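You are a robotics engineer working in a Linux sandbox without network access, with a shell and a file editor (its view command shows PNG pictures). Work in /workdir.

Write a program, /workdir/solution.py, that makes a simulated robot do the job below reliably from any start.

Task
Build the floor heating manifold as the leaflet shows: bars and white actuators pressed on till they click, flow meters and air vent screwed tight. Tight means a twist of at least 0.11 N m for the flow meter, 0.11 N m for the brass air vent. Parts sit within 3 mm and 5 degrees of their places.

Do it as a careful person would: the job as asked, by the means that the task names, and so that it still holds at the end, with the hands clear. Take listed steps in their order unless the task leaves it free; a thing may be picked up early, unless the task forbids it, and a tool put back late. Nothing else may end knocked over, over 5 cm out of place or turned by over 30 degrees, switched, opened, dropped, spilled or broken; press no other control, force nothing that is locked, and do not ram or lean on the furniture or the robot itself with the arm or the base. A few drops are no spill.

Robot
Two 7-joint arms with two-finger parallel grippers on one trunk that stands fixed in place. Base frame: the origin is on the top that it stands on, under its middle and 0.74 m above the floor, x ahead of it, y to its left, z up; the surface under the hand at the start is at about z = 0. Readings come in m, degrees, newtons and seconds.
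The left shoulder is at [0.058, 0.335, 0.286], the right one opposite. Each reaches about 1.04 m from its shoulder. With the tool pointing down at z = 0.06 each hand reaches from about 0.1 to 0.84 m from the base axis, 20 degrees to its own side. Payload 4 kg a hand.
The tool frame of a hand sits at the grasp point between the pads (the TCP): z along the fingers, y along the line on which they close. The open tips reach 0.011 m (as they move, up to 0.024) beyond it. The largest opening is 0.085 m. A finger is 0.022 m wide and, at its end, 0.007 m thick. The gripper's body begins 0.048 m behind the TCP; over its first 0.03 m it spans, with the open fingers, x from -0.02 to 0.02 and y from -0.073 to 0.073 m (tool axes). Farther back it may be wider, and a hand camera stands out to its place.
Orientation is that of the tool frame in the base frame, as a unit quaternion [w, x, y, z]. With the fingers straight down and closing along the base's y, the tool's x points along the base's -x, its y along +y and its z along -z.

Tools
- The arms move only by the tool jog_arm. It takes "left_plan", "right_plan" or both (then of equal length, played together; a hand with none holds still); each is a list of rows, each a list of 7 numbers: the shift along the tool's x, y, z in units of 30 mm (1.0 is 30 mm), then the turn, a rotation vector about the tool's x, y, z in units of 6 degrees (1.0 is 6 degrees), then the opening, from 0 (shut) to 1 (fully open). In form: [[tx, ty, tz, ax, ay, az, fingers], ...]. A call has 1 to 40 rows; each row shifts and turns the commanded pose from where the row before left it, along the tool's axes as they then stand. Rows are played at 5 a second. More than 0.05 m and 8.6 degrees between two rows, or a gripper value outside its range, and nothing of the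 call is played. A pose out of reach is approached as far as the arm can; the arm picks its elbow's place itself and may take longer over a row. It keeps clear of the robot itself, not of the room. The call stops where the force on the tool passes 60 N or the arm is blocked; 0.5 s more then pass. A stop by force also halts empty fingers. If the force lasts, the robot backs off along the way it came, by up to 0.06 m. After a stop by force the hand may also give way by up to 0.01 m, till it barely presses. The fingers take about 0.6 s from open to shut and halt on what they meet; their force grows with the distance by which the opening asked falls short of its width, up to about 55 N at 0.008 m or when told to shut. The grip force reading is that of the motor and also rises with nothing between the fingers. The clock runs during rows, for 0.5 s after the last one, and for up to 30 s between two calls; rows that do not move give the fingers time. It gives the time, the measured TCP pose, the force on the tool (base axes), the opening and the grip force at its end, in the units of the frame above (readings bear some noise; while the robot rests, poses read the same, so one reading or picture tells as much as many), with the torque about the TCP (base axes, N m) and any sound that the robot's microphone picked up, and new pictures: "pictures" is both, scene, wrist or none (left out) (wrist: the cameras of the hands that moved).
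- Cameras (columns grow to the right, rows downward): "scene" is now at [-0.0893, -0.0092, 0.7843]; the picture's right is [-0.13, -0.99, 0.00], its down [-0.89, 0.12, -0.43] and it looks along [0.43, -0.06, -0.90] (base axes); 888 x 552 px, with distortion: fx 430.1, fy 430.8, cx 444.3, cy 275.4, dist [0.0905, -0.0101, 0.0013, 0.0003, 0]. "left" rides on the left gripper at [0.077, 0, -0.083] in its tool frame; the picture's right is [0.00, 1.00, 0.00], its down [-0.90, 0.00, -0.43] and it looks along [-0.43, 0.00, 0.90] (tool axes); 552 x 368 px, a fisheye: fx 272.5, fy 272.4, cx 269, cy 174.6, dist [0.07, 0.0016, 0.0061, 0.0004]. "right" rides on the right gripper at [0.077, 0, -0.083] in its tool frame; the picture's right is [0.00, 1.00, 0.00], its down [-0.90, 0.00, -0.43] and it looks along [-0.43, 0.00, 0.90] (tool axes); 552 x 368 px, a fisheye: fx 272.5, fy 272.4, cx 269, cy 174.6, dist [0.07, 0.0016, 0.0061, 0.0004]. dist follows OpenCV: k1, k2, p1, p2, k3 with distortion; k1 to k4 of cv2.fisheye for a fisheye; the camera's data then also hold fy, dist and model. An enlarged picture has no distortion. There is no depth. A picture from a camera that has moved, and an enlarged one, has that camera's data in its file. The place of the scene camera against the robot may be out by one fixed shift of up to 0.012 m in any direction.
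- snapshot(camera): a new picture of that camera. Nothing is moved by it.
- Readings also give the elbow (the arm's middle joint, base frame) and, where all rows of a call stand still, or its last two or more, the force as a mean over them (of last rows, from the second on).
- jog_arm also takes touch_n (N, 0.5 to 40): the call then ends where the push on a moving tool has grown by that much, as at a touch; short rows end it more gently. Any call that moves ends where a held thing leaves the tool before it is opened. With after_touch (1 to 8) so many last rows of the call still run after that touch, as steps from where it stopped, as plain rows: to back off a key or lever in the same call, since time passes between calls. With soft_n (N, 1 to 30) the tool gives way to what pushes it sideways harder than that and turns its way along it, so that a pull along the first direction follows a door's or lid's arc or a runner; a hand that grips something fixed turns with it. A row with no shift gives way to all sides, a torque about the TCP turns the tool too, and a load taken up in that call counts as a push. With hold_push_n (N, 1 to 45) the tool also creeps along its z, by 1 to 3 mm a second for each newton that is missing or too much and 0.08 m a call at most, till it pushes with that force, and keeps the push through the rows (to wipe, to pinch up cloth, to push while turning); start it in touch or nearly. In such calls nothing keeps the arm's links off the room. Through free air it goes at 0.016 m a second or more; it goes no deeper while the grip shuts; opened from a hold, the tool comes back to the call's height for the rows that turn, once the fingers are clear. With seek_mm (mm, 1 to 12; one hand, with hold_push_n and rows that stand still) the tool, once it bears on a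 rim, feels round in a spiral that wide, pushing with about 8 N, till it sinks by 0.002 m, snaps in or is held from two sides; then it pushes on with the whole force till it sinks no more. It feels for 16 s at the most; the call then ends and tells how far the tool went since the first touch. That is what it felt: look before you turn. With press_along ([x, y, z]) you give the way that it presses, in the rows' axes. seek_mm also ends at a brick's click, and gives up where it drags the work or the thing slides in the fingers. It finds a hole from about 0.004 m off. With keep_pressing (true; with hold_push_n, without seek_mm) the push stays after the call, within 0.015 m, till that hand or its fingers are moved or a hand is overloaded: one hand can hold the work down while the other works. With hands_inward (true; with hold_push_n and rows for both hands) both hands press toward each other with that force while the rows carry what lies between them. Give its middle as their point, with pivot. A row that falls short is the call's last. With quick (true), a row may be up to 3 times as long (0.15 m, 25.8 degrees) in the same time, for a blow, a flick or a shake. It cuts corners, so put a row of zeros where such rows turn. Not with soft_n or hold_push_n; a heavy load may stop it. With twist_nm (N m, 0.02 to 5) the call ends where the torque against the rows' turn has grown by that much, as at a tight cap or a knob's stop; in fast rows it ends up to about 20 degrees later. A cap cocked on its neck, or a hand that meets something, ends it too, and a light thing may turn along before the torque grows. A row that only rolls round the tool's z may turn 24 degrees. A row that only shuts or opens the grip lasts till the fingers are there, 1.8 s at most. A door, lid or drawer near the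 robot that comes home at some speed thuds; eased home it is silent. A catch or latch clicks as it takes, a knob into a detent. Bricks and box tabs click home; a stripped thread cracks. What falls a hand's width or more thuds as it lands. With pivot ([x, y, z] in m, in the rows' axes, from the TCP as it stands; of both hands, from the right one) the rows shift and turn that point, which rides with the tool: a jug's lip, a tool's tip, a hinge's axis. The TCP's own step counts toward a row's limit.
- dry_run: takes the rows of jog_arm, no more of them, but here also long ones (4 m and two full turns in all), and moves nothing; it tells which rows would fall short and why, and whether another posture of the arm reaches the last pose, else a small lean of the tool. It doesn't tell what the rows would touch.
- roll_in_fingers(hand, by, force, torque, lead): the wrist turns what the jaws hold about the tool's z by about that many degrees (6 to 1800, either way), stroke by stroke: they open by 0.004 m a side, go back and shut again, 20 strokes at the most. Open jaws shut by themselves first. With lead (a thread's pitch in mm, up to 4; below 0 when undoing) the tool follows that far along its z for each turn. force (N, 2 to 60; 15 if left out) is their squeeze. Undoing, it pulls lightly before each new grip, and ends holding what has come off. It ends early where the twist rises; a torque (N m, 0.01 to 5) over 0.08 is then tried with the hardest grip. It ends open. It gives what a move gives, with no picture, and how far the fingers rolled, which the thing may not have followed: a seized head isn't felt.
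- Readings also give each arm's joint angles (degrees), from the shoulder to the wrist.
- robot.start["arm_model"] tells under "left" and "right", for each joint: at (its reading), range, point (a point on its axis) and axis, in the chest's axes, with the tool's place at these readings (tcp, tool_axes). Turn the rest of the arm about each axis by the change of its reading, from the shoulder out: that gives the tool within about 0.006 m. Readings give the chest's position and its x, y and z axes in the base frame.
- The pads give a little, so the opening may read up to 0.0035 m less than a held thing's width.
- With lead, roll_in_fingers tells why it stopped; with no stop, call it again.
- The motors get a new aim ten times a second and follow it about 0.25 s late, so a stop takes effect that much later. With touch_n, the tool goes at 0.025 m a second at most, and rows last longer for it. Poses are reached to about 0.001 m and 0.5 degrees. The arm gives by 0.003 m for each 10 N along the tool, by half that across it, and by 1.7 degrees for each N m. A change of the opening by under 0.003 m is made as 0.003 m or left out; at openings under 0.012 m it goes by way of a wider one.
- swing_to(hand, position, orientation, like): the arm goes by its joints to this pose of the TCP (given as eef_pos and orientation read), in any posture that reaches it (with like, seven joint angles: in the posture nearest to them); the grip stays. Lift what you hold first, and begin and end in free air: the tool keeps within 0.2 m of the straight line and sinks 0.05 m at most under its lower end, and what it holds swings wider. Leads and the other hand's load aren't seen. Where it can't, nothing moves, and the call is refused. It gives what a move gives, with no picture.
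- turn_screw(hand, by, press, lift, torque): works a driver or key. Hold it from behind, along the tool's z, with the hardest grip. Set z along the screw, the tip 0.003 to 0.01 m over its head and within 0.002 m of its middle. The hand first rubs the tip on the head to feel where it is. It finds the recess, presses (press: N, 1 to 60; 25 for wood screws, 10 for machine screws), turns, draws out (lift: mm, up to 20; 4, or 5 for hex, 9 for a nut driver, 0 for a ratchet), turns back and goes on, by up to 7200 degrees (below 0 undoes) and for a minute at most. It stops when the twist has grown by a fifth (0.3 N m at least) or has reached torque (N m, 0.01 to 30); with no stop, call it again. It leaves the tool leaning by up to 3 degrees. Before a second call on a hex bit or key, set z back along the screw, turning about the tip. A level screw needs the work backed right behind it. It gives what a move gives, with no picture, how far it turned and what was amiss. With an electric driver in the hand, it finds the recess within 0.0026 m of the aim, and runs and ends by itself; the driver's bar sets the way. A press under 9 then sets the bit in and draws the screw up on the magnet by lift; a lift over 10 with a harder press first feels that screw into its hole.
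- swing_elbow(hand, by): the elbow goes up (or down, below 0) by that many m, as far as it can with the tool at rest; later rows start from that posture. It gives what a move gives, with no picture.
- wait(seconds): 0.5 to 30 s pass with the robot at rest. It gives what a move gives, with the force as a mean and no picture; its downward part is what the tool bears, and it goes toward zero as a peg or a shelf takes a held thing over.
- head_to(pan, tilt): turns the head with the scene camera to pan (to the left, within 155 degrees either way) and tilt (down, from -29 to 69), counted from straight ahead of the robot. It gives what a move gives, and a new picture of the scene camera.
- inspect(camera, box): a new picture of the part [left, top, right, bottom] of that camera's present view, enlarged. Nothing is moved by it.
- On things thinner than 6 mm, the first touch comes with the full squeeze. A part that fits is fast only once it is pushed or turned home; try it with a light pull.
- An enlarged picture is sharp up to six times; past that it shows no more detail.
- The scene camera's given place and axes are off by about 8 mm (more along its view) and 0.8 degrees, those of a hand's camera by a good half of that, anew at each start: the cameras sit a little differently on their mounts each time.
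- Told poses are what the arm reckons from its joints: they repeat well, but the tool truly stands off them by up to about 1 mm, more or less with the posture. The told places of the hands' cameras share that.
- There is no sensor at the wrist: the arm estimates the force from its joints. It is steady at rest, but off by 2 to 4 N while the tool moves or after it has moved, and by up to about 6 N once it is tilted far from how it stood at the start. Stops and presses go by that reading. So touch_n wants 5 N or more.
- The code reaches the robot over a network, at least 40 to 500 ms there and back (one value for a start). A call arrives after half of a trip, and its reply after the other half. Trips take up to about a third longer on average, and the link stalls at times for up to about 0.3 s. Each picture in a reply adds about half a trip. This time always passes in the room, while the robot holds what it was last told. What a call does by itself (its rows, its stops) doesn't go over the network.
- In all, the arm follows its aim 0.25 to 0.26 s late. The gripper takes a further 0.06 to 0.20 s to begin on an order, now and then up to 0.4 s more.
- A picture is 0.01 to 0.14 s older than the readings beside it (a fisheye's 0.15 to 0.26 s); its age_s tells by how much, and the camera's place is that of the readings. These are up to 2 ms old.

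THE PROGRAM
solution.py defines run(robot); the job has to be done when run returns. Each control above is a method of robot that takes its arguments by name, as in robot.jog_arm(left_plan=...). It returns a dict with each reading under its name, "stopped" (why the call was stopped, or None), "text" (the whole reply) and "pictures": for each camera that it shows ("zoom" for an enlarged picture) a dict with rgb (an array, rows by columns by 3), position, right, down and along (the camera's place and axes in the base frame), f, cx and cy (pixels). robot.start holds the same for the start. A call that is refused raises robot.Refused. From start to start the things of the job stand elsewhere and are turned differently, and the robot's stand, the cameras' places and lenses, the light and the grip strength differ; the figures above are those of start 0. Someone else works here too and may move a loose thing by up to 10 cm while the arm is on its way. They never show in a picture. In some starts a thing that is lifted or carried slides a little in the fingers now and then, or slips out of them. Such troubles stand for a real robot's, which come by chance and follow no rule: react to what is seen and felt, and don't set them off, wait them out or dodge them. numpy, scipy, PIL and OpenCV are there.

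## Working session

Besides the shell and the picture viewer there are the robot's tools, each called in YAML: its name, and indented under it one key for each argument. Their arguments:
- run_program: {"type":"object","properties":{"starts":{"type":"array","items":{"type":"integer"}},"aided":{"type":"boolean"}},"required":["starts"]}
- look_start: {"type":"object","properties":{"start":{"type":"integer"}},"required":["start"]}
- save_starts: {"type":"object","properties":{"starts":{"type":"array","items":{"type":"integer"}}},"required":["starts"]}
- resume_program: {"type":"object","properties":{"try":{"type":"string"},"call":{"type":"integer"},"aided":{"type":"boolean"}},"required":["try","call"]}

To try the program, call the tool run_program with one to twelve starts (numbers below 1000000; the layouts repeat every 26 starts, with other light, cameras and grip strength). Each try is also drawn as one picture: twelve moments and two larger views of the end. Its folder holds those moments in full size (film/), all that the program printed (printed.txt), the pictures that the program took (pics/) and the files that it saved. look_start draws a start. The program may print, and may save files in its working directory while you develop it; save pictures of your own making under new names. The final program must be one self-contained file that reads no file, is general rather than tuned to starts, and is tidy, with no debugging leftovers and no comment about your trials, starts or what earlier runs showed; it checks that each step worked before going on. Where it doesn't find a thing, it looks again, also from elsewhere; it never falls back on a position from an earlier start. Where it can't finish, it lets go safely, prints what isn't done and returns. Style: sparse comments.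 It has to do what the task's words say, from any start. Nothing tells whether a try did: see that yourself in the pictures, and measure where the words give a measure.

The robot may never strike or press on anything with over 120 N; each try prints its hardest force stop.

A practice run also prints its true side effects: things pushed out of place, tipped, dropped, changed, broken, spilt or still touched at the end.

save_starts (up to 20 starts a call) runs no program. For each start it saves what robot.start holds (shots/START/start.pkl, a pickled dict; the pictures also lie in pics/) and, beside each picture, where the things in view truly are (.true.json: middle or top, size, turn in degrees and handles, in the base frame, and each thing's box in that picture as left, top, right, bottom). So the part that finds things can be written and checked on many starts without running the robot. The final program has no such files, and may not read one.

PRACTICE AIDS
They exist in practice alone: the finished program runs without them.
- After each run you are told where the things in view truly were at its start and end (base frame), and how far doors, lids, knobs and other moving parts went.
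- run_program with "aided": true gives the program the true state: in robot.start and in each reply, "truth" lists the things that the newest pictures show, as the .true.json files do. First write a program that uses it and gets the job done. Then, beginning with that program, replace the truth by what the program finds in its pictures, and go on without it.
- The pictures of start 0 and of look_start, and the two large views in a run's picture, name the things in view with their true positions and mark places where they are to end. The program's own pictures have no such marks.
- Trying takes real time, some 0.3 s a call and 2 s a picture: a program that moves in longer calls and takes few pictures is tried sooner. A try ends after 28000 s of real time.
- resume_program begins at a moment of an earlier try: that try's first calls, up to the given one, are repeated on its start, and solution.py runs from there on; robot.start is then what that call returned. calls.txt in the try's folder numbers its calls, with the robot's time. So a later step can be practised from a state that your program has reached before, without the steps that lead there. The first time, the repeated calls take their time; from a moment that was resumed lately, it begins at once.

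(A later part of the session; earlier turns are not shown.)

```bash
cd /workdir && cat dev/p4_vision.py
```

```text
# ---------------------------------------------------------------- pictures

def ramp(x, zero, one):
    return np.clip((x - zero) / (one - zero), 0, 1)


def sample(image, uv):
    flat = uv.reshape(len(uv), -1, 2).astype(np.float32)
    values = cv2.remap(image, flat, None, cv2.INTER_LINEAR, borderMode=cv2.BORDER_REPLICATE)
    return values.reshape(*uv.shape[:-1], *image.shape[2:])


class View:
    """One picture with its lens and its pose, and how much each pixel looks like each telling colour."""

    def __init__(self, picture, correction=np.eye(4), robot=()):
        self.told = pose(picture['position'], frame(picture['along'], picture['down']))
        self.T = self.told @ correction
        self.f = np.array([picture['f'], picture.get('fy', picture['f'])])
        self.centre = np.array([picture['cx'], picture['cy']])
        self.model, self.dist, self.robot = picture.get('model'), picture.get('dist'), list(robot)
        rgb = cv2.GaussianBlur(np.asarray(picture['rgb'], np.float32), (0, 0), 0.7)
        self.shape = rgb.shape[:2]
        few = rgb[::4, ::4].reshape(-1, 3)
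        plain = few[(few.min(1) > 0.7 * few.max(1)) & (few.max(1) > 50)]
        self.rgb = rgb / (np.median(plain, 0) if len(plain) else np.full(3, 128, np.float32))
        self.log = np.log(self.rgb + 0.25)
        hue, saturation, value = cv2.split(cv2.cvtColor(self.rgb, cv2.COLOR_RGB2HSV))
        saturation *= value / (value + 0.04)
        grey = ramp(saturation, 0.25, 0.15)
        light = self.rgb.mean(2)
        small = cv2.resize(np.where((grey > 0.5) & (light > 0.5), light, 1), None, fx=1 / 8, fy=1 / 8, interpolation=cv2.INTER_AREA)
        window = 2 * int(min(self.f[0] / 60, 60)) + 1
        around = cv2.medianBlur(np.clip(small * 100, 0, 255).astype(np.uint8), window)
        light = light / cv2.resize(around.astype(np.float32) / 100, self.shape[::-1])

        def tint(middle, spread, least):
            return ramp(np.abs((hue - middle + 180) % 360 - 180), spread + 8, spread) * ramp(saturation, least - 0.15, least)

        yellow = tint(42, 14, 0.38)
        self.colours = np.stack([tint(358, 10, 0.5), tint(218, 18, 0.45), yellow, yellow, grey * ramp(light, 1.06, 1.22),
                                 ramp(saturation, 0.45, 0.3) * ramp(light, 0.85, 0.6), 0 * grey])
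        self.saturation = saturation

    @property
    def eye(self):
        return self.T[:3, 3]

    def bend(self, x):
        r2 = (x * x).sum(-1, keepdims=True)
        if self.model == 'fisheye':
            r = np.sqrt(r2) + 1e-12
            t = np.arctan(r)
            return x / r * t * np.polyval([*self.dist[::-1], 1], t * t)
        if self.model:
            k1, k2, p1, p2, k3 = self.dist
            a, b, r2 = x[..., :1], x[..., 1:], np.minimum(r2, 3)
            skew = np.concatenate([2 * p1 * a * b + p2 * (r2 + 2 * a * a), p1 * (r2 + 2 * b * b) + 2 * p2 * a * b], -1)
            return x * np.polyval([k3, k2, k1, 1], r2) + skew
        return x

    def project(self, X, T=None):
        c = apply(inverse(self.T if T is None else T), X)
        return self.bend(c[..., :2] / np.maximum(c[..., 2:], 1e-3)) * self.f + self.centre

    def rays(self, uv):
        seen = (np.asarray(uv, float) - self.centre) / self.f
        x = seen.copy()
        for _ in range(25 if self.model else 0):
            x += seen - self.bend(x)
        return unit(np.concatenate([x, np.ones_like(x[..., :1])], -1) @ self.T[:3, :3].T)

    def at_height(self, uv, z):
        rays = self.rays(uv)
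        return self.eye + rays * (z - self.eye[2]) / np.minimum(rays[..., 2:], -1e-3)

    def shows(self, uv, margin=2):
        return (uv > margin).all(-1) & (uv < np.array(self.shape[::-1]) - margin - 1).all(-1)

    def pixel(self, point):
        """The width of a pixel at that point, in m."""
        return np.linalg.norm(point - self.eye) / self.f[0]

    def normals(self, P, across):
        uv = self.project(P)
        along = unit(self.project(P + 1e-4 * np.cross(across, unit(P - self.eye))) - uv)
        normal = along[:, ::-1] * [1, -1]
        return uv, normal * np.sign(((self.project(P + 1e-4 * across) - uv) * normal).sum(1, keepdims=True))

    def cover(self, bodies, grow):
        mask = np.zeros(self.shape, np.uint8)
        for solids, T in bodies:
            for solid in solids:
                S = T @ solid.T
                P = solid.skin(max(solid.size / 4, 5 * MM))
                P = apply(S, P + grow * np.sign(P))
                P = P[unit(P - self.eye) @ self.T[:3, 2] > 0.3]
                if len(P) > 2:
                    cv2.fillConvexPoly(mask, cv2.convexHull(np.round(self.project(P)).astype(np.int32)), 1)
        return mask > 0

    def contrast(self, uv, normal, sides, depth):
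        """For each outline point: how well the colours on its two sides match, and its telling colours."""
        first, second = np.minimum(sides % SHADE, NONE)
        like = np.where(first == WOOD, BRASS, first) == np.where(second == WOOD, BRASS, second)
        H, W = self.shape
        step = (normal * depth).reshape(len(uv), *[1] * (uv.ndim - 2), 2)
        a, b = (np.clip(np.round(uv + s * step), 0, [W - 1, H - 1]).astype(int) for s in (1, -1))
        a, b = (p[..., 1] * W + p[..., 0] for p in (a, b))
        maps = self.colours.reshape(len(self.colours), -1)
        first, second = (c.reshape(len(uv), *[1] * (uv.ndim - 2)) for c in (first, second))
        match = np.stack([maps[first, a] - maps[first, b], maps[second, b] - maps[second, a]])
        return match, np.where(like, NONE, np.stack([first.ravel(), second.ravel()]))

    def slope(self, uv, normal, width):
        step = (normal * width).reshape(len(uv), *[1] * (uv.ndim - 2), 2)
        return np.linalg.norm(sample(self.log, uv + step) - sample(self.log, uv - step), axis=-1)


def judge(view, P, across, sides, shifts, depth):
    """How well the picture bears out an outline at each of the shifts (pixels), from 0 to 1."""
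    uv, normal = view.normals(P, across)
    seen = view.shows(uv + shifts.mean(0)) & (sides[0] % SHADE != sides[1] % SHADE)
    if seen.sum() < 12:
        return np.zeros(len(shifts))
    uv, normal = uv[seen, None] + shifts, normal[seen]
    depth = max(1.0, depth / view.pixel(P.mean(0)))
    match, colours = view.contrast(uv, normal, sides[:, seen], depth)
    edge = view.slope(uv, normal, depth) - 0.5 * view.slope(uv, normal[:, ::-1] * [1, -1], depth)
    score, weight = 6 * ramp(edge, 0.03, 0.2).mean(0), 6
    for colour in range(NONE):
        mine = colours == colour
        if mine.any():
            share = min(np.sqrt(mine.sum()), 5) * (0.5 if colour == DARK else 1)
            score, weight = score + share * match[mine].mean(0), weight + share
    return score / weight * min(1, seen.mean() + 0.3)


def search(view, kind, poses, offsets, depth, others=(), colour=None, best=3):
    """The best few of the poses, each tried at all the offsets."""
    found = []
    for T in poses:
        middle = apply(T, kind.middle)
        marks = outline(kind.solids, T, view.eye, kind.step * 1.5, others)
        if len(marks[0]) > 12 and (colour is None or (marks[2] % SHADE == colour).any()):
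            scores = judge(view, *marks, view.project(middle + offsets) - view.project(middle), depth)
            found.append((scores.max(), pose(offsets[scores.argmax()]) @ T))
    found.sort(key=lambda item: -item[0])
    picks = []
    for score, T in found:
        if len(picks) < best and all(apart(kind, T, other) > 0.3 * kind.size for _, other in picks):
            picks.append((score, T))
    return picks


def apart(kind, A, B):
    """How far the thing's points lie apart at two poses; a round part may spin about its axis."""
    P = np.array([[0, 0, 0], 2 * kind.middle * EZ]) if kind.spins else kind.skin[::9]
    return np.linalg.norm(apply(A, P) - apply(B, P), axis=1).max()


def find_edges(view, kind, T, reach, others):
    P, across, sides = outline(kind.solids, T, view.eye, kind.step * 0.6, [*view.robot, *others])
    uv, normal = view.normals(P, across)
    seen = view.shows(uv, 4)
    if not seen.any():
        return P[seen], uv[seen], normal[seen]
    P, uv, normal, sides = P[seen], uv[seen], normal[seen], sides[:, seen]
    pixel = view.pixel(P.mean(0))
    reach, width = max(reach / pixel, 1.5), max(0.7, reach / pixel / 12)
    offsets = np.linspace(-reach, reach, 2 * int(2 * reach / width) + 1)
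    line = uv[:, None] + offsets[:, None] * normal[:, None]
    along = 2 * width * normal[:, None, ::-1] * [1, -1]
    slope = sum(view.slope(line + k * along, normal, width) for k in (-1, 0, 1)) / 3
    match, _ = view.contrast(line, normal, sides, max(1.5, MM / pixel))
    peak = (slope[:, 1:-1] >= slope[:, :-2]) & (slope[:, 1:-1] > slope[:, 2:]) & (slope[:, 1:-1] > 0.025)
    merit = np.sqrt(slope) * np.exp(1.2 * match.sum(0) - (offsets / reach) ** 2)
    rows, k = np.arange(len(P)), (merit[:, 1:-1] * peak).argmax(1) + 1
    a, b, c = (slope[rows, k + i] for i in (-1, 0, 1))
    offset = offsets[k] + (offsets[1] - offsets[0]) * (c - a) / np.maximum(2 * (2 * b - a - c), 1e-9)
    good = peak.any(1)
    return P[good], (uv + offset[:, None] * normal)[good], normal[good]


def fit(views, kind, T, freedom, reaches, others=(), axes=np.eye(3), lens=np.zeros(6)):
    """Moves the thing till its outline lies on the edges in the views. freedom and lens give the likely size (mm, degrees)
    of the corrections to its pose and to the camera's. The views' poses are corrected in place."""
    spread = np.concatenate([freedom, lens]) * np.tile(np.repeat([MM, np.radians(1)], 3), 2)
    free = np.flatnonzero(spread)
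    centre, cameras, x = pose(apply(T, kind.middle), axes), [view.T for view in views], np.zeros(12)

    def placed(x):
        return centre @ twist(x[:6]) @ inverse(centre) @ T

    for reach in reaches:
        rows, weights, limits = [], [], []
        for view, camera in zip(views, cameras):
            P, uv, normal = find_edges(view, kind, placed(x), reach * MM, others)
            if len(P) < 6:
                continue
            own, pixel = apply(inverse(placed(x)), P), view.pixel(P.mean(0))
            trials = [x, *(x + 0.01 * spread * np.eye(12)[free])]
            misses = np.array([((view.project(apply(placed(y), own), camera @ twist(y[6:])) - uv) * normal).sum(1) for y in trials])
            noise = max(0.25 * MM / pixel, 0.4)
            rows.append(np.vstack([misses[0], (misses[1:] - misses[0]) / 0.01]).T / noise)
            weights.append(np.full(len(P), min(1, 40 / len(P))))
            limits.append(np.full(len(P), max(1, reach * MM / pixel / noise / 4)))
        if not rows:
            break
        rows, weights, limits = np.vstack(rows), np.concatenate(weights), np.concatenate(limits)
        miss, J, step = rows[:, 0], rows[:, 1:], np.zeros(len(free))
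        for _ in range(6):
            w = weights / (limits ** 2 + (miss + J @ step) ** 2)
            step = -np.linalg.solve(J.T @ (w[:, None] * J) + np.eye(len(free)), J.T @ (w * miss) + x[free] / spread[free])
        x[free] += step * spread[free]
        for view, camera in zip(views, cameras):
            view.T = camera @ twist(x[6:])
    return placed(x)


def rate(view, kind, T, others=()):
    """How well the view bears out the thing at this pose, and the share of its outline that can be seen."""
    marks = outline(kind.solids, T, view.eye, kind.step * 0.6, [*view.robot, *others])
    whole = len(outline(kind.solids, T, view.eye, kind.step * 0.6)[0])
    if len(marks[0]) < 12:
        return 0.0, 0.0
    return judge(view, *marks, np.zeros((1, 2)), 1.6 * MM)[0], view.shows(view.project(marks[0])).sum() / whole


def blobs(view, colour, height, area, hidden):
    """Patches of that colour and about that area (mm squared) over the table, the likeliest first."""
    mask = ((view.colours[colour] > 0.5) & ~hidden).astype(np.uint8)
    _, _, stats, middles = cv2.connectedComponentsWithStats(cv2.morphologyEx(mask, cv2.MORPH_CLOSE, np.ones((3, 3))))
    points = view.at_height(middles, height)
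    size = stats[:, 4] * (np.linalg.norm(points - view.eye, axis=1) / view.f[0] / MM) ** 2 / area
    keep = (size > 0.2) & (size < 3) & (np.abs(points[:, 0] - 0.3) < 0.42) & (np.abs(points[:, 1]) < 0.85)
    keep[0] = False
    return middles[keep][np.argsort(np.abs(np.log(size[keep])))]


def grid(reach, step, a=EX, b=EY):
    k = np.arange(-reach, reach + step / 2, step) * MM
    return (k[:, None, None] * a + k[None, :, None] * b).reshape(-1, 3)


def recognise(view, kind, colour, spot, uv, level=0.0):
    """The best resting pose of that kind with its telling spot at that pixel, and its score."""
    slack = max(2.5 * MM, kind.size / 25)
    poses = []
    for rest in kind.rests:
        upright = kind.spins and rest[2, 2] > 0.9
        for yaw in [0] if upright else np.linspace(0, 360, int(2.2 * kind.size / slack) + 1, endpoint=False):
            T = pose(EZ * level) @ turned(EZ, yaw) @ rest
            at = apply(T, spot)
            poses.append(pose(view.at_height(uv, at[2]) - at) @ T)
    best = 0.0, None
    for score, T in search(view, kind, poses, grid(3 * slack / MM, slack / MM), slack, colour=colour):
        if score > 0.15:
            T = fit([view], kind, T, [10, 10, 0, 0, 0, 10], slack / MM * np.array([2.5, 2, 1.2, 0.7]))
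            best = max(best, (rate(view, kind, T)[0], T), key=lambda item: item[0])
    return best


def left_edge(view):
    """The y of the table's left edge, the nearest long line that runs straight ahead; None if there is none."""
    x, y = np.meshgrid(np.arange(-0.05, 0.68, 0.005), np.arange(0.33, 0.85, 0.002))
    hidden = view.cover(view.robot, 8 * MM)
    steps = []
    for slant in np.radians([-1.5, -0.75, 0, 0.75, 1.5]):
        uv = view.project(np.stack([x, y + slant * (x - 0.3), 0 * x], -1))
        seen = view.shows(uv) & (sample(hidden.astype(np.float32), uv) == 0)
        colour, seen = sample(view.log, uv), seen[6:] & seen[:-6]
        change = colour[6:] - colour[:-6]
        change = np.concatenate([change[..., 1:2], 3 * (change[..., :1] - change[..., 2:])], -1)
        steps.append([np.linalg.norm(np.median(row[ok], 0)) if ok.sum() > 40 else 0 for row, ok in zip(change, seen)])
    steps = np.max(steps, 0)
    if steps.max() < 0.04:
        return None
    first = np.argmax(steps > max(0.04, 0.4 * steps.max()))
    return y[3 + first + steps[first:first + 8].argmax(), 0]
```

```bash
cd /workdir && cat dev/p5_plan.py dev/p6_robot.py
```

```text
# ---------------------------------------------------------------- planning

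TABLE = [Box(NONE, (-1500, 1500), (-1500, 1500), (-100, 0))], np.eye(4)
CLUTTER = TABLE[0], pose(0.045 * EZ)
LEAFLET_HULL = [Box(NONE, (-6, 30), (-216, 216), (0, 303), LEAN), Box(NONE, (60, 200), (-216, 216), (0, 110)),
                Box(NONE, (115, 175), (-216, 216), (0, 240))]
LINK, SHARE, GIRTH = np.array([(1, u, 60 + 10 * (u > 0.9)) for u in np.linspace(0.15, 1, 9)]
                              + [(2, u, 52 + 6 * (u > 0.9)) for u in np.linspace(0.15, 1, 8)]
                              + [(3, u, 44) for u in (0.35, 0.7, 1)]).T
LINK = LINK.astype(int)
TRANSIT, TIGHT = 15 * MM, 1.5 * MM


def carried(poses, points):
    return points @ poses[:, :3, :3].transpose(0, 2, 1) + poses[:, None, :3, 3]


def clearance(points, radii, bodies, cap=0.03):
    """For each set of spheres, its least distance from the bodies, up to cap."""
    flat, radii = points.reshape(-1, 3), np.broadcast_to(radii, points.shape[:2]).ravel()
    least, slack = np.full(len(flat), cap), cap + radii.max(initial=0)
    for solids, T in bodies:
        centres, sizes = apply(T, [s.T[:3, 3] for s in solids]), np.array([[s.size] for s in solids]) + slack
        near = np.arange(len(flat))
        for k, (lo, hi) in enumerate(zip((centres - sizes).min(0), (centres + sizes).max(0))):
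            near = near[(flat[near, k] > lo) & (flat[near, k] < hi)]
        X = flat[near]
        for solid, centre, size in zip(solids, centres, sizes) if len(near) else ():
            close = ((X - centre) ** 2 @ np.ones(3)) < size ** 2
            if close.any():
                k = near[close]
                least[k] = np.minimum(least[k], solid.distance(apply(inverse(T @ solid.T), X[close])) - radii[k])
    return least.reshape(points.shape[:2]).min(1, initial=cap)


def from_segment(points, a, b):
    d = (b - a)[:, None]
    u = np.clip(((points - a[:, None]) * d).sum(2) / (d * d).sum(2), 0, 1)
    return np.linalg.norm(points - a[:, None] - u[..., None] * d, axis=2)


@functools.lru_cache(None)
def hand_points(width_mm):
    solids = hand_solids(width_mm)
    bulk, fingers = skin(solids[:6], 19 * MM), skin(solids[6:], 11.5 * MM)
    return np.vstack([bulk, fingers]), np.repeat([4 * MM, 0], [len(bulk), len(fingers)])


def hand_body(T, width):
    return hand_solids(round(width / MM)), T


def arm_body(arm, q):
    J = arm.joints(np.array([q]))[0][0]
    return [limb(a, b, r) for a, b, r in zip(J, J[1:], (52, 62, 54, 45))], np.eye(4)


def hand_gap(poses, width, bodies):
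    points, radii = hand_points(round(width / MM))
    return clearance(carried(np.array(poses).reshape(-1, 4, 4), points), radii, bodies)


def shifted(poses, by):
    poses = np.array(poses)
    poses[..., :3, 3] += by
    return poses


class Mover:
    """Finds postures and routes for one arm among obstacles; load holds points of the carried thing in the tool's frame."""

    def __init__(self, arm, bodies, width, load=np.zeros((0, 3))):
        self.arm, self.bodies, self.width, self.load = arm, list(bodies), width, load

    def tool_gap(self, poses):
        """The gap round the hand and its load on a journey, which keeps above whatever may lie on the table."""
        bodies = [*self.bodies, CLUTTER]
        gaps = hand_gap(poses, self.width, bodies)
        return np.minimum(gaps, clearance(carried(poses, self.load), 0, bodies)) if len(self.load) else gaps

    def arm_gap(self, Q):
        J, T = self.arm.joints(Q)
        spheres = J[:, LINK] + SHARE[:, None] * (J[:, LINK + 1] - J[:, LINK])
        tool = carried(T, np.vstack([hand_points(round(self.width / MM))[0][::7], self.load[::5]]))
        own = [from_segment(tool, J[:, 0], J[:, 1]) - 0.055, from_segment(tool, J[:, 1], J[:, 2]) - 0.065,
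               from_segment(spheres[:, LINK > 1], J[:, 0], J[:, 1]) - 0.115]
        return np.minimum(clearance(spheres, GIRTH * MM, [*self.bodies, CLUTTER]), np.hstack(own).min(1))

    def gap(self, Q):
        return np.minimum(self.arm_gap(Q), self.tool_gap(self.arm.chain(Q)[2]))

    def follow(self, Q, poses):
        """Where the arm ends when the tool is led through these poses, and whether it gets there freely."""
        Q, fine = Q.copy(), np.ones(len(Q), bool)
        for goals in poses:
            if fine.any():
                Q[fine], reached = self.arm.track(Q[fine], goals[fine])
                fine[fine] = reached & (self.arm.room(Q[fine]) > 2.5) & (self.arm_gap(Q[fine]) > 8 * MM)
        return Q, fine

    def ways_in(self, goals, costs, vias=None, roll=0, most=60):
        """Postures from which the tool can go to a goal by way of goal + each of its vias, and roll there:
        the goal's index, the posture at the first via and its cost."""
        goals, costs = np.array(goals).reshape(-1, 4, 4), np.array(costs, float)
        stations = np.zeros((1, len(goals), 3))
        if vias is not None:
            corners = np.concatenate([np.broadcast_to(vias, (len(goals), *np.shape(vias)[-2:])).transpose(1, 0, 2), stations])
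            stations = np.array([a + u * (b - a) for a, b in zip(corners, corners[1:]) for u in (0, 0.4, 0.75)] + [corners[-1]])
        path = np.array([shifted(goals, station) for station in stations])
        fine = self.tool_gap(path[0]) > TRANSIT
        for poses in path[:0:-1]:
            fine[fine] = hand_gap(poses[fine], self.width, [*self.bodies, TABLE]) > TIGHT
        found = [np.zeros(0, int)], [np.zeros((0, 7))], [np.zeros(0)]
        order = np.flatnonzero(fine)[np.argsort(costs[fine])]
        for batch in np.split(order, range(most, len(order), most)) if len(order) else ():
            index, Q, cost = self.arm.postures(goals[batch])
            index = batch[index]
            start, fine = self.follow(Q, path[::-2, index])
            fine &= self.follow(Q, [goals[index] @ turned(EZ, a) for a in range(30, roll + 1, 30)])[1]
            if fine.any():
                fine[fine] = self.arm_gap(start[fine]) > TRANSIT
            for pile, part in zip(found, (index, start, costs[index] + cost + (np.abs(start - Q).max(1, initial=0) / 50) ** 2)):
                pile.append(part[fine])
            if len(set(np.concatenate(found[0]))) > most / 4:
                break
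        return tuple(np.concatenate(pile) for pile in found)

    def clear(self, a, b, least):
        J = self.arm.joints(np.linspace(a, b, 7))[1]
        path = carried(J, np.array([[0.1, 0, -0.1], [0, 0, 0.02], [0, 0, -0.3], *self.load[::40]]))
        n = int(np.linalg.norm(np.diff(path, axis=0), axis=2).sum(0).max() / 0.015) + int(np.abs(b - a).max() / 10) + 2
        Q = np.linspace(a, b, n)
        return self.gap(Q[::4]).min() > least and self.gap(Q).min() > least

    def route(self, a, b):
        """Joint-space waypoints from a to b, or None; a start that is already close to something may keep that distance."""
        least = min(0.8 * TRANSIT, self.gap(np.array([a, b])).min() - 1.5 * MM)
        if self.clear(a, b, least):
            return [b]
        random = np.random.default_rng(0)
        ends = {0: [a], 1: [b]}
        for lift in (0.05, 0.12, 0.22):
            for k, q in enumerate((a, b)):
                raised, reached = self.arm.track(np.array([ends[k][-1]]), shifted(self.arm.fk(q), lift * EZ))
                if reached[0] and self.arm.room(raised)[0] > 2.5 and self.clear(ends[k][-1], raised[0], least):
                    ends[k].append(raised[0])
            if self.clear(ends[0][-1], ends[1][-1], least):
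                return ends[0][1:] + ends[1][::-1]
        first, last = ends[0][-1], ends[1][-1]
        for spread in np.linspace(5, 45, 12):
            middles = first + (last - first) * random.uniform(0.25, 0.75, (12, 7)) + random.normal(0, spread, (12, 7))
            for q in middles[(self.arm.room(middles) > 5) & (self.gap(middles) > TRANSIT)]:
                if self.clear(first, q, least) and self.clear(q, last, least):
                    return ends[0][1:] + [q] + ends[1][::-1]
        return None


def fitting_grasps(kind, spins):
    """Tool poses in the part's frame from which it can be pressed or screwed on, with their costs."""
    if kind.spins:
        reach = tips(kind.top_width)
        return [(pose(EZ * (z * MM + reach), frame(-EZ, y)), (z - 28) / 3) for z in (28, 31, 34) for y in spins]
    return [(pose([x * MM, 0, 8 * MM], frame(-EZ, y)), abs(x + 4) / 25)
            for x in (-4, -16, 12, -24, 20, -32, 28) for y in (EY, -EY)]


def side_grasps(kind, T, spots):
    """Tool poses in the frame of a part that lies at T, across its long axis at these spots, with their costs."""
    if kind.spins:
        axis, depths = EZ, ((13, 0), (10, 0.1), (7.5, 0.4), (5, 1.5))
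        ways = [(turn(EZ, roll) @ -unit(T[2, :3] * [1, 1, 0]), (roll / 20) ** 2) for roll in range(-36, 37, 12)]
    else:
        axis, depths = EX, ((11, 0), (8, 0.5), (5, 1.5))
        ways = [(-EY * np.sign(T[2, 1]), 0)]
    grasps = []
    for (way, a), pitch, flip, (b, spot), (depth, c) in itertools.product(ways, range(-45, 46, 15), (1, -1), enumerate(spots), depths):
        z = way * np.cos(np.radians(pitch)) + axis * np.sin(np.radians(pitch))
        G = pose(axis * spot * MM + (depth * MM - tips(kind.width)) * z, frame(z, flip * np.cross(way, axis)))
        end_on = max(0, abs(G[2, :3] @ [-0.6, 0, 0.8]) - 0.7) / 0.2
        grasps.append((G, a + 0.4 * b + c + (pitch / 28) ** 2 + kind.spins * (0.4 * (G[2, 0] > 0) + end_on ** 2)))
    return grasps


def end_grasps(kind, T):
    """Tool poses in the frame of a round part that lies at T, with a finger at each of its ends, and their costs."""
    grasps = []
    for roll, flip, aside, (depth, c) in itertools.product(range(-48, 49, 12), (1, -1), (0, -4, 4), ((11, 0), (7.5, 0.3), (4.5, 1))):
        R = frame(turn(EZ, roll) @ -unit(T[2, :3] * [1, 1, 0]), flip * EZ)
        G = pose(kind.middle + R @ [aside * MM, 0, depth * MM - tips(2 * kind.middle[2])], R)
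        grasps.append((G, c + (roll / 30) ** 2 + abs(aside) / 6))
    return grasps


def roomy_grasps(kind, T, grasps, width, bodies):
    """Those grasps of the part at T that leave the fingers room: tool pose, width, opening and cost."""
    poses, costs = T @ np.array([G for G, _ in grasps]), np.array([cost for _, cost in grasps])
    keep = (hand_gap(poses, width, [TABLE]) > 2.2 * MM) & (poses[:, 2, 2] < -0.55)
    if not kind.spins:
        keep &= hand_gap(poses, width + 4 * MM, [(kind.solids, T)]) > 1.2 * MM
    poses, costs, best = poses[keep], costs[keep], {}
    for play, extra in ((20, 0), (12, 0.3), (7, 1.2)):
        opening = width + play * MM
        gaps = np.minimum(hand_gap(poses, opening, bodies), hand_gap(poses, width, bodies))
        for G, gap_, cost in zip(poses, gaps, costs + extra + 5 * (1 - np.minimum(gaps / (7 * MM), 1)) ** 2):
            key = tuple(np.round(G[:3, :3], 2).ravel()), 0 if kind.spins else round((inverse(T) @ G)[0, 3], 2)
            if gap_ > TIGHT and cost < best.get(key, [np.inf])[-1]:
                best[key] = G, width, opening, cost
    return sorted(best.values(), key=lambda choice: choice[-1])


def handy_grasps(kind, T, bodies):
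    """Grasps from which the part can be fitted, at once or after a handover."""
    if T[2, 2] > 0.75:
        grasps = fitting_grasps(kind, [turn(EZ, a) @ EY for a in range(0, 360, 30)])
        return roomy_grasps(kind, T, grasps, kind.top_width, bodies)
    found = []
    for G, width, opening, cost in roomy_grasps(kind, T, side_grasps(kind, T, (12, 8) if kind.spins else (-25, 25)), kind.width, bodies)[:36]:
        found += [(G, width, opening, cost + extra) for _, extra in takings(kind, inverse(G) @ T)[:1]]
    return found


def spare_grasps(kind, T, bodies):
    """Grasps that only serve to lay the part in a better place."""
    if T[2, 2] > 0.75:
        return []
    if kind.spins:
        ways = [(end_grasps(kind, T), 2 * kind.middle[2]), (side_grasps(kind, T, (24, 12)), kind.width), (side_grasps(kind, T, [38]), kind.top_width)]
    else:
        ways = [(side_grasps(kind, T, (-25, 25, -70, 75)), kind.width)]
    return [(*choice, cost + 5) for grasps, width in ways for *choice, cost in roomy_grasps(kind, T, grasps, width, bodies)]


def takings(kind, held):
    """Fitting grasps (in the giver's tool frame) that the other hand can take of a part held at that pose, with costs."""
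    across = held[1, :3]
    found = []
    for G, cost in fitting_grasps(kind, [across, -across]):
        B = held @ G
        coming = shifted([B] * 4, -B[:3, 2] * np.array([[0], [0.012], [0.03], [0.06]]))
        leaving = shifted([B] * 4, EZ * np.array([[0], [0.012], [0.03], [0.06]]))
        giver = hand_body(np.eye(4), kind.width)
        room = min(hand_gap(coming, kind.top_width + 16 * MM, [giver]).min(), hand_gap(B, kind.top_width, [giver])[0],
                   hand_gap(leaving, kind.top_width, [hand_body(np.eye(4), kind.width + 14 * MM)]).min())
        if room > 2.5 * MM:
            found.append((B, cost + 3 * (1 - min(room / (8 * MM if kind.spins else 16 * MM), 1)) ** 2))
    return sorted(found, key=lambda item: item[1])


def layings(kind, held, width):
    """Tool poses that lay the held part on the table at the origin, as near to a resting pose as they can, with costs."""
    found = []
    for tilt in range(-45, 46, 3):
        G = pose(R=frame(-EZ, EY)) @ turned(EY, tilt)
        up = (G @ held)[2, :3]
        off = min(abs(angle(up, EZ) - angle(rest[2, :3], EZ)) if kind.spins else angle(up, rest[2, :3]) for rest in kind.rests)
        part, fingers = apply(G @ held, kind.skin)[:, 2].min(), apply(G, hand_points(round(width / MM))[0])[:, 2].min() - 3 * MM
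        place = -apply(G @ held, kind.middle) * [1, 1, 0] - min(part, fingers) * EZ
        found.append((shifted(G, place), off / 6 + (tilt / 35) ** 2 + max(0, part - fingers) / (3 * MM)))
    return sorted(found, key=lambda item: item[1])[:8:3]


def meetings(B, towards, places):
    """Poses of the giver's tool for a handover to a tool at B (in its frame), with costs; towards is the taker's side."""
    own = pose(R=frame(EZ + B[:3, 2], EZ - B[:3, 2]))
    found = []
    for (place, cost), heading, lean in itertools.product(places, (0, -25, 25), (0, -15, 15)):
        R = turn(EZ, heading) @ turn(EX, lean) @ frame(-EZ, towards * EY)
        found.append((pose(place, R) @ inverse(own), cost + (heading / 50) ** 2 + (lean / 30) ** 2))
    return found


def viewpoints(target, mount, distance):
    """Tool poses that aim the hand's camera at the target, with the tool's lean (degrees) and heading."""
    found = []
    for lean, side in [(0, 0), *itertools.product((20, 38), range(0, 360, 60))]:
        for heading in range(0, 360, 45):
            R = turn(turn(EZ, side) @ EY, lean) @ turn(EZ, heading) @ frame(-EZ, -EY) @ turn(EY, 12)
            found.append((pose(target - distance * R @ turn(EY, -12) @ EZ - R @ mount, R), lean, heading))
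    return found


# ---------------------------------------------------------------- the robot

class Trouble(Exception):
    """A step did not work out; the job may try it again."""


class Dropped(Trouble):
    def __init__(self, kind, place):
        super().__init__(f'the {kind.name} slipped out of the fingers')
        self.kind, self.place = kind, place


class Link:
    """Passes calls to the robot, keeps its latest readings and notes when a click is heard."""

    def __init__(self, robot):
        self.robot, self.state, self.clicked = robot, dict(robot.start), False

    def call(self, name, **args):
        try:
            reply = getattr(self.robot, name)(**args)
        except self.robot.Refused as refusal:
            raise Trouble(f'{name} was refused: {refusal}') from None
        self.state.update(reply)
        heard = str(reply.get('heard'))
        self.clicked = 'snap' in heard or self.clicked and 'pop' not in heard
        return reply


def between(A, B, step, degrees=7):
    """Evenly spaced poses from A (left out) to B."""
    distance, swing = gap(A, B)
    n = int(max(distance / step, swing / degrees)) + 1
    spin = rotvec(A[:3, :3].T @ B[:3, :3])
    return [pose(A[:3, 3] + u * (B[:3, 3] - A[:3, 3]), A[:3, :3] @ rotation(u * spin)) for u in np.arange(1, n + 1) / n]


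class Hand:
    """One arm with its gripper and its camera. kind and held tell what it holds and where, in the tool's frame;
    trail is the way back out of a tight place."""

    def __init__(self, link, side):
        self.link, self.side, self.sign = link, side, 1 if side == 'left' else -1
        self.arm = Arm(link.state['arm_model'][side], pose(link.state['chest position']))
        self.lens = View(link.state['pictures'][side])
        self.mount, self.correction = inverse(self.T) @ self.lens.T, np.eye(4)
        self.opening, self.kind, self.held, self.grip, self.home, self.trail = 0.085, None, None, 0, None, []

    def reading(self, name):
        return np.array(self.link.state[f'{self.side}_{name}'], float)

    @property
    def T(self):
        return pose(self.reading('eef_pos'), Rotation.from_quat(np.roll(self.reading('orientation'), -1)).as_matrix())

    @property
    def q(self):
        return self.reading('joint angles')

    @property
    def width(self):
        return float(np.clip(self.reading('grip_width'), 0, 0.085))

    def load(self):
        return [(self.kind.solids, self.T @ self.held)] if self.kind else []

    def bodies(self, q=None):
        return [arm_body(self.arm, self.q if q is None else q), hand_body(self.T if q is None else self.arm.fk(q), self.width)]

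    def check_load(self):
        if self.kind and self.opening == 0 and self.width < min(self.grip - 3 * MM, self.kind.top_width - 4 * MM):
            kind, self.kind = self.kind, None
            raise Dropped(kind, apply(self.T @ self.held, kind.middle))

    def play(self, poses, **options):
        """Leads the tool through the poses, a row for each, and gives the last reply."""
        poses, reply = [self.T, *poses], {}
        steps = [inverse(A) @ B for A, B in zip(poses, poses[1:])]
        rows = [[*(S[:3, 3] / 0.03).round(6).tolist(), *(np.degrees(rotvec(S)) / 6).round(6).tolist(), self.opening / 0.085]
                for S in steps]
        while rows and not reply.get('stopped'):
            reply, rows = self.link.call('jog_arm', **{f'{self.side}_plan': rows[:40]}, **options), rows[40:]
        self.check_load()
        return reply

    def line(self, goal, step=0.02):
        for _ in range(3):
            stopped = self.play(between(self.T, goal, step))['stopped']
            if stopped or gap(self.T, goal)[0] < 1.8 * MM:
                break
        if stopped or gap(self.T, goal)[0] > 5 * MM:
            raise Trouble(f'the {self.side} hand did not get through: {stopped or "out of reach"}')

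    def touch(self, goal, force):
        """Goes slowly towards the goal, and tells whether it met something on the way."""
        return bool(self.play(between(self.T, goal, 3 * MM), touch_n=force)['stopped'])

    def hold(self, force, **options):
        """Presses straight down with that force."""
        rows = [[0] * 6 + [self.opening / 0.085]] * 10
        return self.link.call('jog_arm', **{f'{self.side}_plan': rows}, hold_push_n=force, press_along=(-self.T[2, :3]).tolist(), **options)

    def fingers(self, opening):
        self.opening = float(np.clip(opening, 0, 0.085))
        self.play([self.T])

    def take(self, kind, held, width):
        self.fingers(0)
        if not width - 5 * MM < self.width < width + 4 * MM:
            raise Trouble(f'the fingers shut to {self.width / MM:.0f} mm on the {kind.name}')
        self.kind, self.held, self.grip = kind, held, self.width

    def let_go(self, play):
        self.kind = None
        self.fingers(self.width + play)

    def back_out(self):
        while self.trail:
            self.line(self.trail.pop())

    def swing_to(self, T, q):
        orientation = np.roll(Rotation.from_matrix(T[:3, :3]).as_quat(), 1)
        return self.link.call('swing_to', hand=self.side, position=T[:3, 3].tolist(), orientation=orientation.tolist(), like=q.tolist())

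    def relax(self):
        """Makes the measured pose the commanded one, which pressing leaves deeper and aside."""
        with contextlib.suppress(Trouble):
            self.swing_to(self.T, self.q)

    def swing(self, q, tries=2):
        """Goes to the posture along a straight line of joint angles."""
        for goal in np.linspace(self.q, q, int(np.abs(q - self.q).max() / 70) + 2)[1:]:
            try:
                reply = self.swing_to(self.arm.fk(goal), goal)
            except Trouble:
                if not tries:
                    raise
                self.swing((self.q + goal) / 2, tries - 1)
                self.swing(goal, tries - 1)
                continue
            self.check_load()
            if reply['stopped']:
                raise Trouble(f'the {self.side} arm was stopped: {reply["stopped"]}')

    def picture(self, target=None, radius=0):
        """The whole view of the hand's camera, or the part round the target, enlarged; placed by the tool's reading."""
        if target is None:
            picture = self.link.call('snapshot', camera=self.side)['pictures'][self.side]
        else:
            camera = self.T @ self.mount @ self.correction
            ring = frame(target - camera[:3, 3], camera[:3, 1])[:, :2].T * radius
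            uv = self.lens.project(target + np.vstack([ring, -ring]), camera)
            side = int(np.clip(np.ptp(uv, axis=0).max(), 60, min(self.lens.shape)))
            corner = np.clip(uv.mean(0) - side / 2, 0, np.array(self.lens.shape[::-1]) - side).astype(int)
            picture = self.link.call('inspect', camera=self.side, box=[*corner.tolist(), *(corner + side).tolist()])['pictures']['zoom']
        return dict(picture, position=self.T[:3, 3] - frame(picture['along'], picture['down']) @ inverse(self.mount)[:3, 3])
```

```bash
cd /workdir && sed -n 1,320p dev/p7_job.py
```

```text
# ---------------------------------------------------------------- the work place

class Thing:
    """A loose part as last seen; close tells that a hand's camera saw it from near by."""

    def __init__(self, kind, T, score, close):
        self.kind, self.T, self.score, self.close = kind, T, score, close

    @property
    def middle(self):
        return apply(self.T, self.kind.middle)

    @property
    def upright(self):
        return self.T[2, 2] > 0.75

    @property
    def body(self):
        return self.kind.solids, self.T

    def overlaps(self, bodies):
        core = self.kind.middle + 0.6 * (self.kind.skin - self.kind.middle)
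        return clearance(apply(self.T, core)[None], 0, bodies)[0] < 0


def first_route(mover, q, ways):
    """The goal's index and the waypoints for the first of the ranked ways in that a route leads to, or None."""
    for _, index, goal in ways[:3] + ways[3::max(1, len(ways) // 5)]:
        route = mover.route(q, goal)
        if route:
            return index, route
    return None


class Bench:
    """What is known of the work place, and the ways to look at it and to move about in it."""

    def __init__(self, robot):
        self.link = Link(robot)
        self.hands = [Hand(self.link, side) for side in ('left', 'right')]
        self.scene_correction = np.eye(4)
        self.edge = self.leaflet = self.board = self.lost = None
        self.fitted, self.loose = [], []
        self.random, self.attempt = np.random.default_rng(1), 0

    def other(self, hand):
        return self.hands[hand is self.hands[0]]

    @property
    def middle(self):
        """The y of the table's middle."""
        return self.edge - 0.625 if self.edge else self.board[1, 3]

    def mast(self):
        return mast_solids(self.link.state['head pan, tilt'][0]), np.eye(4)

    def manifold(self):
        return [] if self.board is None else [(BOARD.solids, self.board), *((kind.solids, self.board @ seat) for kind, seat in self.fitted)]

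    def obstacles(self, without=None):
        wall = max((self.edge or 0) / MM + 60, 435)
        room = [Box(NONE, (680, 1000), (-1500, 1500), (0, 1500)), Box(NONE, (-1000, 1000), (wall, wall + 400), (0, 1500)),
                Box(NONE, (-220, 0), (-90, 90), (520, 900))]
        if self.leaflet is None:
            room.append(Box(NONE, (400, 700), (-700, 450), (0, 280)))
        leaflet = [] if self.leaflet is None else [(LEAFLET_HULL, self.leaflet)]
        return [(room, np.eye(4)), self.mast(), *leaflet, *self.manifold(), *(thing.body for thing in self.loose if thing is not without)]

    def mover(self, hand, width=None, without=None, beside=None):
        """A planner for this hand, with the other one where it is, or as given."""
        other = self.other(hand)
        beside = [*other.bodies(), *other.load()] if beside is None else beside
        load = apply(hand.held, hand.kind.skin) if hand.kind else np.zeros((0, 3))
        return Mover(hand.arm, [*self.obstacles(without), *beside], hand.width if width is None else width, load)

    def ranked(self, hand, ways):
        """The ways in, as cost, goal index and posture, the best first; chance varies the choice after a failure."""
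        index, Q, cost = ways
        cost = cost + np.abs(Q - hand.q).max(1, initial=0) / 300 + 0.7 * self.attempt * self.random.random(index.max(initial=0) + 1)[index]
        return [(cost[k], index[k], Q[k]) for k in np.argsort(cost)]

    def travel(self, hand, ways):
        """Takes the arm to the first of the ranked postures that it finds a route to, and gives its goal's index."""
        found = first_route(self.mover(hand), hand.q, ways)
        if not found:
            raise Trouble(f'no way was found for the {hand.side} hand')
        for waypoint in found[1]:
            hand.swing(waypoint)
        return found[0]

    def park(self, hand):
        if hand.home is None:
            y = hand.sign * max(0.3 if hand.sign > 0 else 0.38, hand.sign * ((self.edge or 0.5) - 0.625) + 0.42)
            goals = [pose([0.3, y, 0.42], turn(EZ, heading) @ frame(-EZ, -EY)) for heading in (0, -45, 45, -90, 90, 180)]
            self.travel(hand, self.ranked(hand, self.mover(hand).ways_in(goals, range(len(goals)))))
            hand.home = hand.q
        elif np.abs(hand.q - hand.home).max() > 20 or gap(hand.T, hand.arm.fk(hand.home))[0] > 0.02:
            self.travel(hand, [(0, 0, hand.home)])

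    def view(self, hand=None, target=None, radius=0):
        """A new view from a hand's camera, or else from the scene camera."""
        picture = hand.picture(target, radius) if hand else self.link.call('snapshot', camera='scene')['pictures']['scene']
        robot = [self.mast()]
        for each in self.hands:
            arm, gripper = each.bodies()
            robot += [arm, (gripper[0][:2] + gripper[0][6:], gripper[1]) if each is hand else gripper]
        return View(picture, hand.correction if hand else self.scene_correction, robot)

    def go_and_see(self, target, distance, hands=None, lean=0, heading=None):
        """Aims a hand's camera at the target from that far, and gives that hand."""
        for hand in hands or sorted(self.hands, key=lambda hand: np.linalg.norm(hand.arm.shoulder - target)):
            other = self.other(hand)
            poses, leans, headings = map(np.array, zip(*viewpoints(target, hand.mount[:3, 3], distance)))
            costs = np.abs(leans - lean) / 25 + (0 if heading is None else np.abs((headings - heading + 180) % 360 - 180) / 15)
            screens = [self.mast(), *self.manifold()[1:], *([(LEAFLET.solids, self.leaflet)] if self.leaflet is not None else [])]
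            eyes = carried(poses, hand.mount[None, :3, 3])[:, 0]
            costs += 4 * (cast(screens, target + 0.02 * EZ, unit(eyes - target))[0] < distance)
            ways = self.ranked(hand, self.mover(hand, beside=other.bodies(other.home)).ways_in(poses, costs, most=30))
            if ways:
                self.park(other)
                self.travel(hand, ways)
                return hand
        raise Trouble('there is no way to look there')

    def on_table(self, point):
        return -0.12 < point[0] < 0.72 and (self.edge is None or self.edge - 1.27 < point[1] < self.edge + 0.02)

    def spot(self, view, kind, hidden):
        """Everything in the view that may be of this kind, the likeliest first."""
        found = []
        for colour, at in kind.spots:
            for uv in blobs(view, colour, apply(kind.rests[0], at)[2], kind.area, hidden)[:8]:
                point = view.at_height(uv, 0.03)
                if self.on_table(point):
                    on_board = kind in PARTS and (np.abs(apply(inverse(self.board), point)[:2]) < [0.095, 0.15]).all()
                    score, T = recognise(view, kind, colour, at, uv, 0.012 * on_board)
                    if T is not None:
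                        found.append(Thing(kind, T, score, view.pixel(point) < 0.8 * MM))
        return sorted(found, key=lambda thing: -thing.score)

    def observe(self, view):
        """Brings the list of loose parts up to date with the view."""
        fixed = [*self.manifold(), (LEAFLET.solids, self.leaflet), *(body for hand in self.hands for body in hand.load())]
        hidden = view.cover([*view.robot, *fixed[1:], (BOARD.solids[3:], self.board)], 2 * MM)
        unseen = [thing for thing in self.loose if rate(view, thing.kind, thing.T, fixed)[1] < 0.7]
        hidden |= view.cover([thing.body for thing in unseen if thing.close], 3 * MM)
        seen = []
        for group in ((RED_BAR, BLUE_BAR), (METER,), (ACTUATOR, VENT)):
            wanted = [kind for kind in group if self.missing(kind)]
            for thing in sorted((thing for kind in wanted for thing in self.spot(view, kind, hidden)), key=lambda thing: -thing.score):
                least = max(LEAST[thing.kind], (0.4 - 0.02 * self.attempt) * thing.close)
                if thing.score > least and not thing.overlaps([*fixed, *(other.body for other in seen)]):
                    thing.close &= rate(view, thing.kind, thing.T)[1] > 0.7
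                    seen.append(thing)
            hidden |= view.cover([thing.body for thing in seen], 3 * MM)
        self.loose = seen + [thing for thing in unseen if not thing.overlaps([other.body for other in seen])]

    def missing(self, kind):
        return sum(each is kind for each, _ in STEPS) - sum(each is kind for each, _ in self.fitted)

    def survey_room(self, view):
        self.edge = left_edge(view) or self.edge
        hidden = view.cover(view.robot, 0)
        for kind, name in ((BOARD, 'board'), (LEAFLET, 'leaflet')):
            found = self.spot(view, kind, hidden)
            if found and found[0].score > LEAST[kind]:
                setattr(self, name, found[0].T)

    def calibrate(self, hand, doubt):
        """Works out how the hand's camera truly sits, and the board's place (known to doubt mm), from four sides."""
        views = []
        for heading, distance in ((0, 0.33), (90, 0.21), (180, 0.21), (-90, 0.33)):
            middle = apply(self.board, BOARD.middle)
            self.go_and_see(middle, distance, [hand], 20, heading)
            views.append(self.view(hand, middle, 0.56 * distance))
            if len(views) == 1 and doubt > 3:
                self.board = search(views[0], BOARD, [self.board], grid(30, 2), 2 * MM)[0][1]
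            self.board = fit(views, BOARD, self.board, [doubt, doubt, 0, 0, 0, doubt / 5], [12, 9, 6, 4, 2.5, 1.5, 1], lens=[4, 4, 4, 0.5, 0.5, 0.5])
            hand.correction = inverse(views[0].told) @ views[0].T
        if min(rate(view, BOARD, self.board)[0] for view in views) < LEAST[BOARD]:
            raise Trouble(f'the views of the {hand.side} camera do not agree on the board')

    def set_up(self):
        self.edge = left_edge(self.view())
        for hand in self.hands:
            hand.line(shifted(hand.T, max(0, 0.41 - hand.T[2, 3]) * EZ))
        for hand in self.hands:
            self.park(hand)
        self.link.call('head_to', pan=0, tilt=62)
        scene = self.view()
        self.survey_room(scene)
        if self.board is None or self.leaflet is None:
            raise Trouble('the board or the leaflet is not to be seen')
        for hand, doubt in zip(self.hands, (10, 1)):
            self.calibrate(hand, doubt)
        self.park(self.hands[1])
        scene = self.view()
        fit([scene], BOARD, self.board, np.zeros(6), [20, 14, 10, 6, 4, 3], lens=[8, 8, 8, 0.6, 0.6, 0.6])
        self.scene_correction = inverse(scene.told) @ scene.T
        self.survey_leaflet(scene)
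        self.observe(scene)

    def survey_leaflet(self, view):
        found = self.spot(view, LEAFLET, view.cover(view.robot, 0))
        if found and found[0].score > LEAST[LEAFLET]:
            self.leaflet = found[0].T

    def look_over(self):
        for hand in self.hands:
            self.park(hand)
        self.observe(self.view())

    def near(self, kind, point, distance):
        return [thing for thing in self.loose if thing.kind is kind and np.linalg.norm(thing.middle - point) < distance]

    def find(self, kind):
        """A loose part of that kind, freshly seen from near by. It looks from ever more places till there is one."""
        if self.lost is not None:
            known, place, self.lost = [thing.middle for thing in self.loose], self.lost * [1, 1, 0], None
            self.observe(self.view(self.go_and_see(place, 0.33)))
            for thing in self.loose:
                thing.score += all(np.linalg.norm(thing.middle - point) > 0.02 for point in known)
        places = [(0.25, -0.5), (0.25, 0.5), (0.1, -0.25), (0.1, 0.25), (0.3, 0), (0.5, -0.45), (0.5, 0.4), (0, -0.5), (0, 0.5)]
        for place in [None, *places, None, None]:
            for _ in range(5):
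                things = [thing for thing in self.loose if thing.kind is kind]
                if not things:
                    break
                thing = max(things, key=lambda thing: thing.score + 0.15 * thing.close + 0.2 * self.attempt * self.random.random())
                self.loose.remove(thing)
                hand = self.go_and_see(thing.middle, 0.2 + kind.size)
                for radius in (0.06, 0.14):
                    self.observe(self.view(hand, thing.middle, kind.size + radius))
                    near = [each for each in self.near(kind, thing.middle, radius + 0.04) if each.close]
                    if near:
                        return min(near, key=lambda each: np.linalg.norm(each.middle - thing.middle))
            if place is None:
                self.look_over()
            else:
                self.observe(self.view(self.go_and_see(np.array([place[0], self.middle + place[1], 0]), 0.4)))
        raise Trouble(f'no {kind.name} is to be found')


# ---------------------------------------------------------------- the job

def seat(row, along, height):
    return pose([row * 0.047, -along * MM, height * MM], turn(EZ, -90))


STEPS = [(RED_BAR, seat(1, 0, 51)), (BLUE_BAR, seat(-1, 0, 51)), *((METER, seat(1, x, 66.5)) for x in (-50, 0, 50)),
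         (VENT, seat(1, 102, 66.5)), *((ACTUATOR, seat(-1, x, 66)) for x in (-50, 0, 50))]
LEAST = {BOARD: 0.33, LEAFLET: 0.3, RED_BAR: 0.45, BLUE_BAR: 0.45, METER: 0.42, VENT: 0.45, ACTUATOR: 0.25}
SCREWED = (METER, VENT)
HOVER = 0.035
REST = {RED_BAR: 1.5, BLUE_BAR: 1.5, METER: 7.5, VENT: 7.5, ACTUATOR: 2}


def from_above(goals):
    """The vias of a way in that comes along the fingers and ends straight down."""
    return np.array([[0.035 * EZ - 0.075 * G[:3, 2], 0.03 * EZ] for G in goals])


class Job(Bench):
    """Of the part of the present step: whether it has been at its seat, how far it was rolled there, and whether it came tight."""

    at_seat, rolled, tight = False, 0, False

    def holder(self):
        return next((hand for hand in self.hands if hand.kind), None)

    def check_held(self, hand, more=()):
        """Measures where the part sits in the fingers, with the hand's own camera and any further views."""
        kind, tool = hand.kind, hand.T
        T, axes = tool @ hand.held, tool[:3, :3]
        views = [self.view(hand, apply(T, kind.middle), kind.size + 0.045), *more]
        pivot, down = tool @ pose(EZ * (tips(hand.width) - 0.012)), unit(axes[2, 1] * axes[:, 1] - EZ)
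        slid = [pivot @ turned(EY, tilt) @ inverse(pivot) @ shifted(T, by * MM * down) for tilt in range(-16, 17, 4) for by in (0, 6)]
        starts = [T]
        for view in views:
            offsets = grid(7.5, 1.5, unit(np.cross(axes[:, 1], pivot[:3, 3] - view.eye)), axes[:, 1] / 6)
            starts += [start for _, start in search(view, kind, slid, offsets, 1.5 * MM, view.robot, best=1)]
        kept = fit(views, kind, T, [1.2, 0.6, 1.2, 0.4, 1.5, 0.4], [2.5, 1.5, 1, 0.8], axes=axes)

        def merit(found):
            # Seen from its end, a part has few edges to bear it out.
            edges = [len(outline(kind.solids, each, views[0].eye, kind.step)[0]) for each in (found, T)]
            score = np.mean([rate(view, kind, found)[0] for view in views]) * min(1, edges[0] / edges[1]) ** 0.7
            return score - 0.25 * apart(kind, found, T) / kind.size + 0.03 * (found is kept)

        T = max([kept, *(fit(views, kind, start, [4, 0.7, 4, 0.5, 4, 0.5], [4, 3, 2, 1.2, 0.8], axes=axes) for start in starts)], key=merit)
        if merit(T) < 0.15:
            raise Trouble(f'the {kind.name} cannot be made out in the fingers')
        hand.held = inverse(tool) @ T
        return views[0]

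    def approach(self, hand, thing, grasp, vias):
        """Goes in by the vias, following the part with the camera."""
        for via in vias:
            hand.line(shifted(thing.T @ grasp, via))
            hand.trail.append(hand.T)
            view = self.view(hand, thing.middle, thing.kind.size + 0.03)
            T = fit([view], thing.kind, thing.T, [3, 3, 0, 0, 0, 3], [5, 3, 2, 1.2], self.manifold())
            if rate(view, thing.kind, T, self.manifold())[0] < 0.7 * LEAST[thing.kind] or apart(thing.kind, T, thing.T) > 8 * MM:
                thing.close = False
                raise Trouble(f'the {thing.kind.name} is not where it was')
            thing.T = T

    def plan_grip(self, thing, choices, roll, fitters):
        """For each hand and opening that allow some of the choices: the cost, the hand, these choices and their ways in."""
        plans = []
        for hand, opening in itertools.product(self.hands, {choice[2] for choice in choices}):
            other, some = self.other(hand), [choice for choice in choices if choice[2] == opening]
            goals, costs = [choice[0] for choice in some], [choice[3] for choice in some]
            mover = self.mover(hand, opening, thing, other.bodies(other.home))
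            ways = self.ranked(hand, mover.ways_in(goals, costs, from_above(goals), roll))
            if ways:
                detour = 0 if (hand if thing.upright else other) in fitters else 5
                plans.append((ways[0][0] + np.linalg.norm(hand.arm.shoulder - thing.middle) + detour, hand, some, ways))
```

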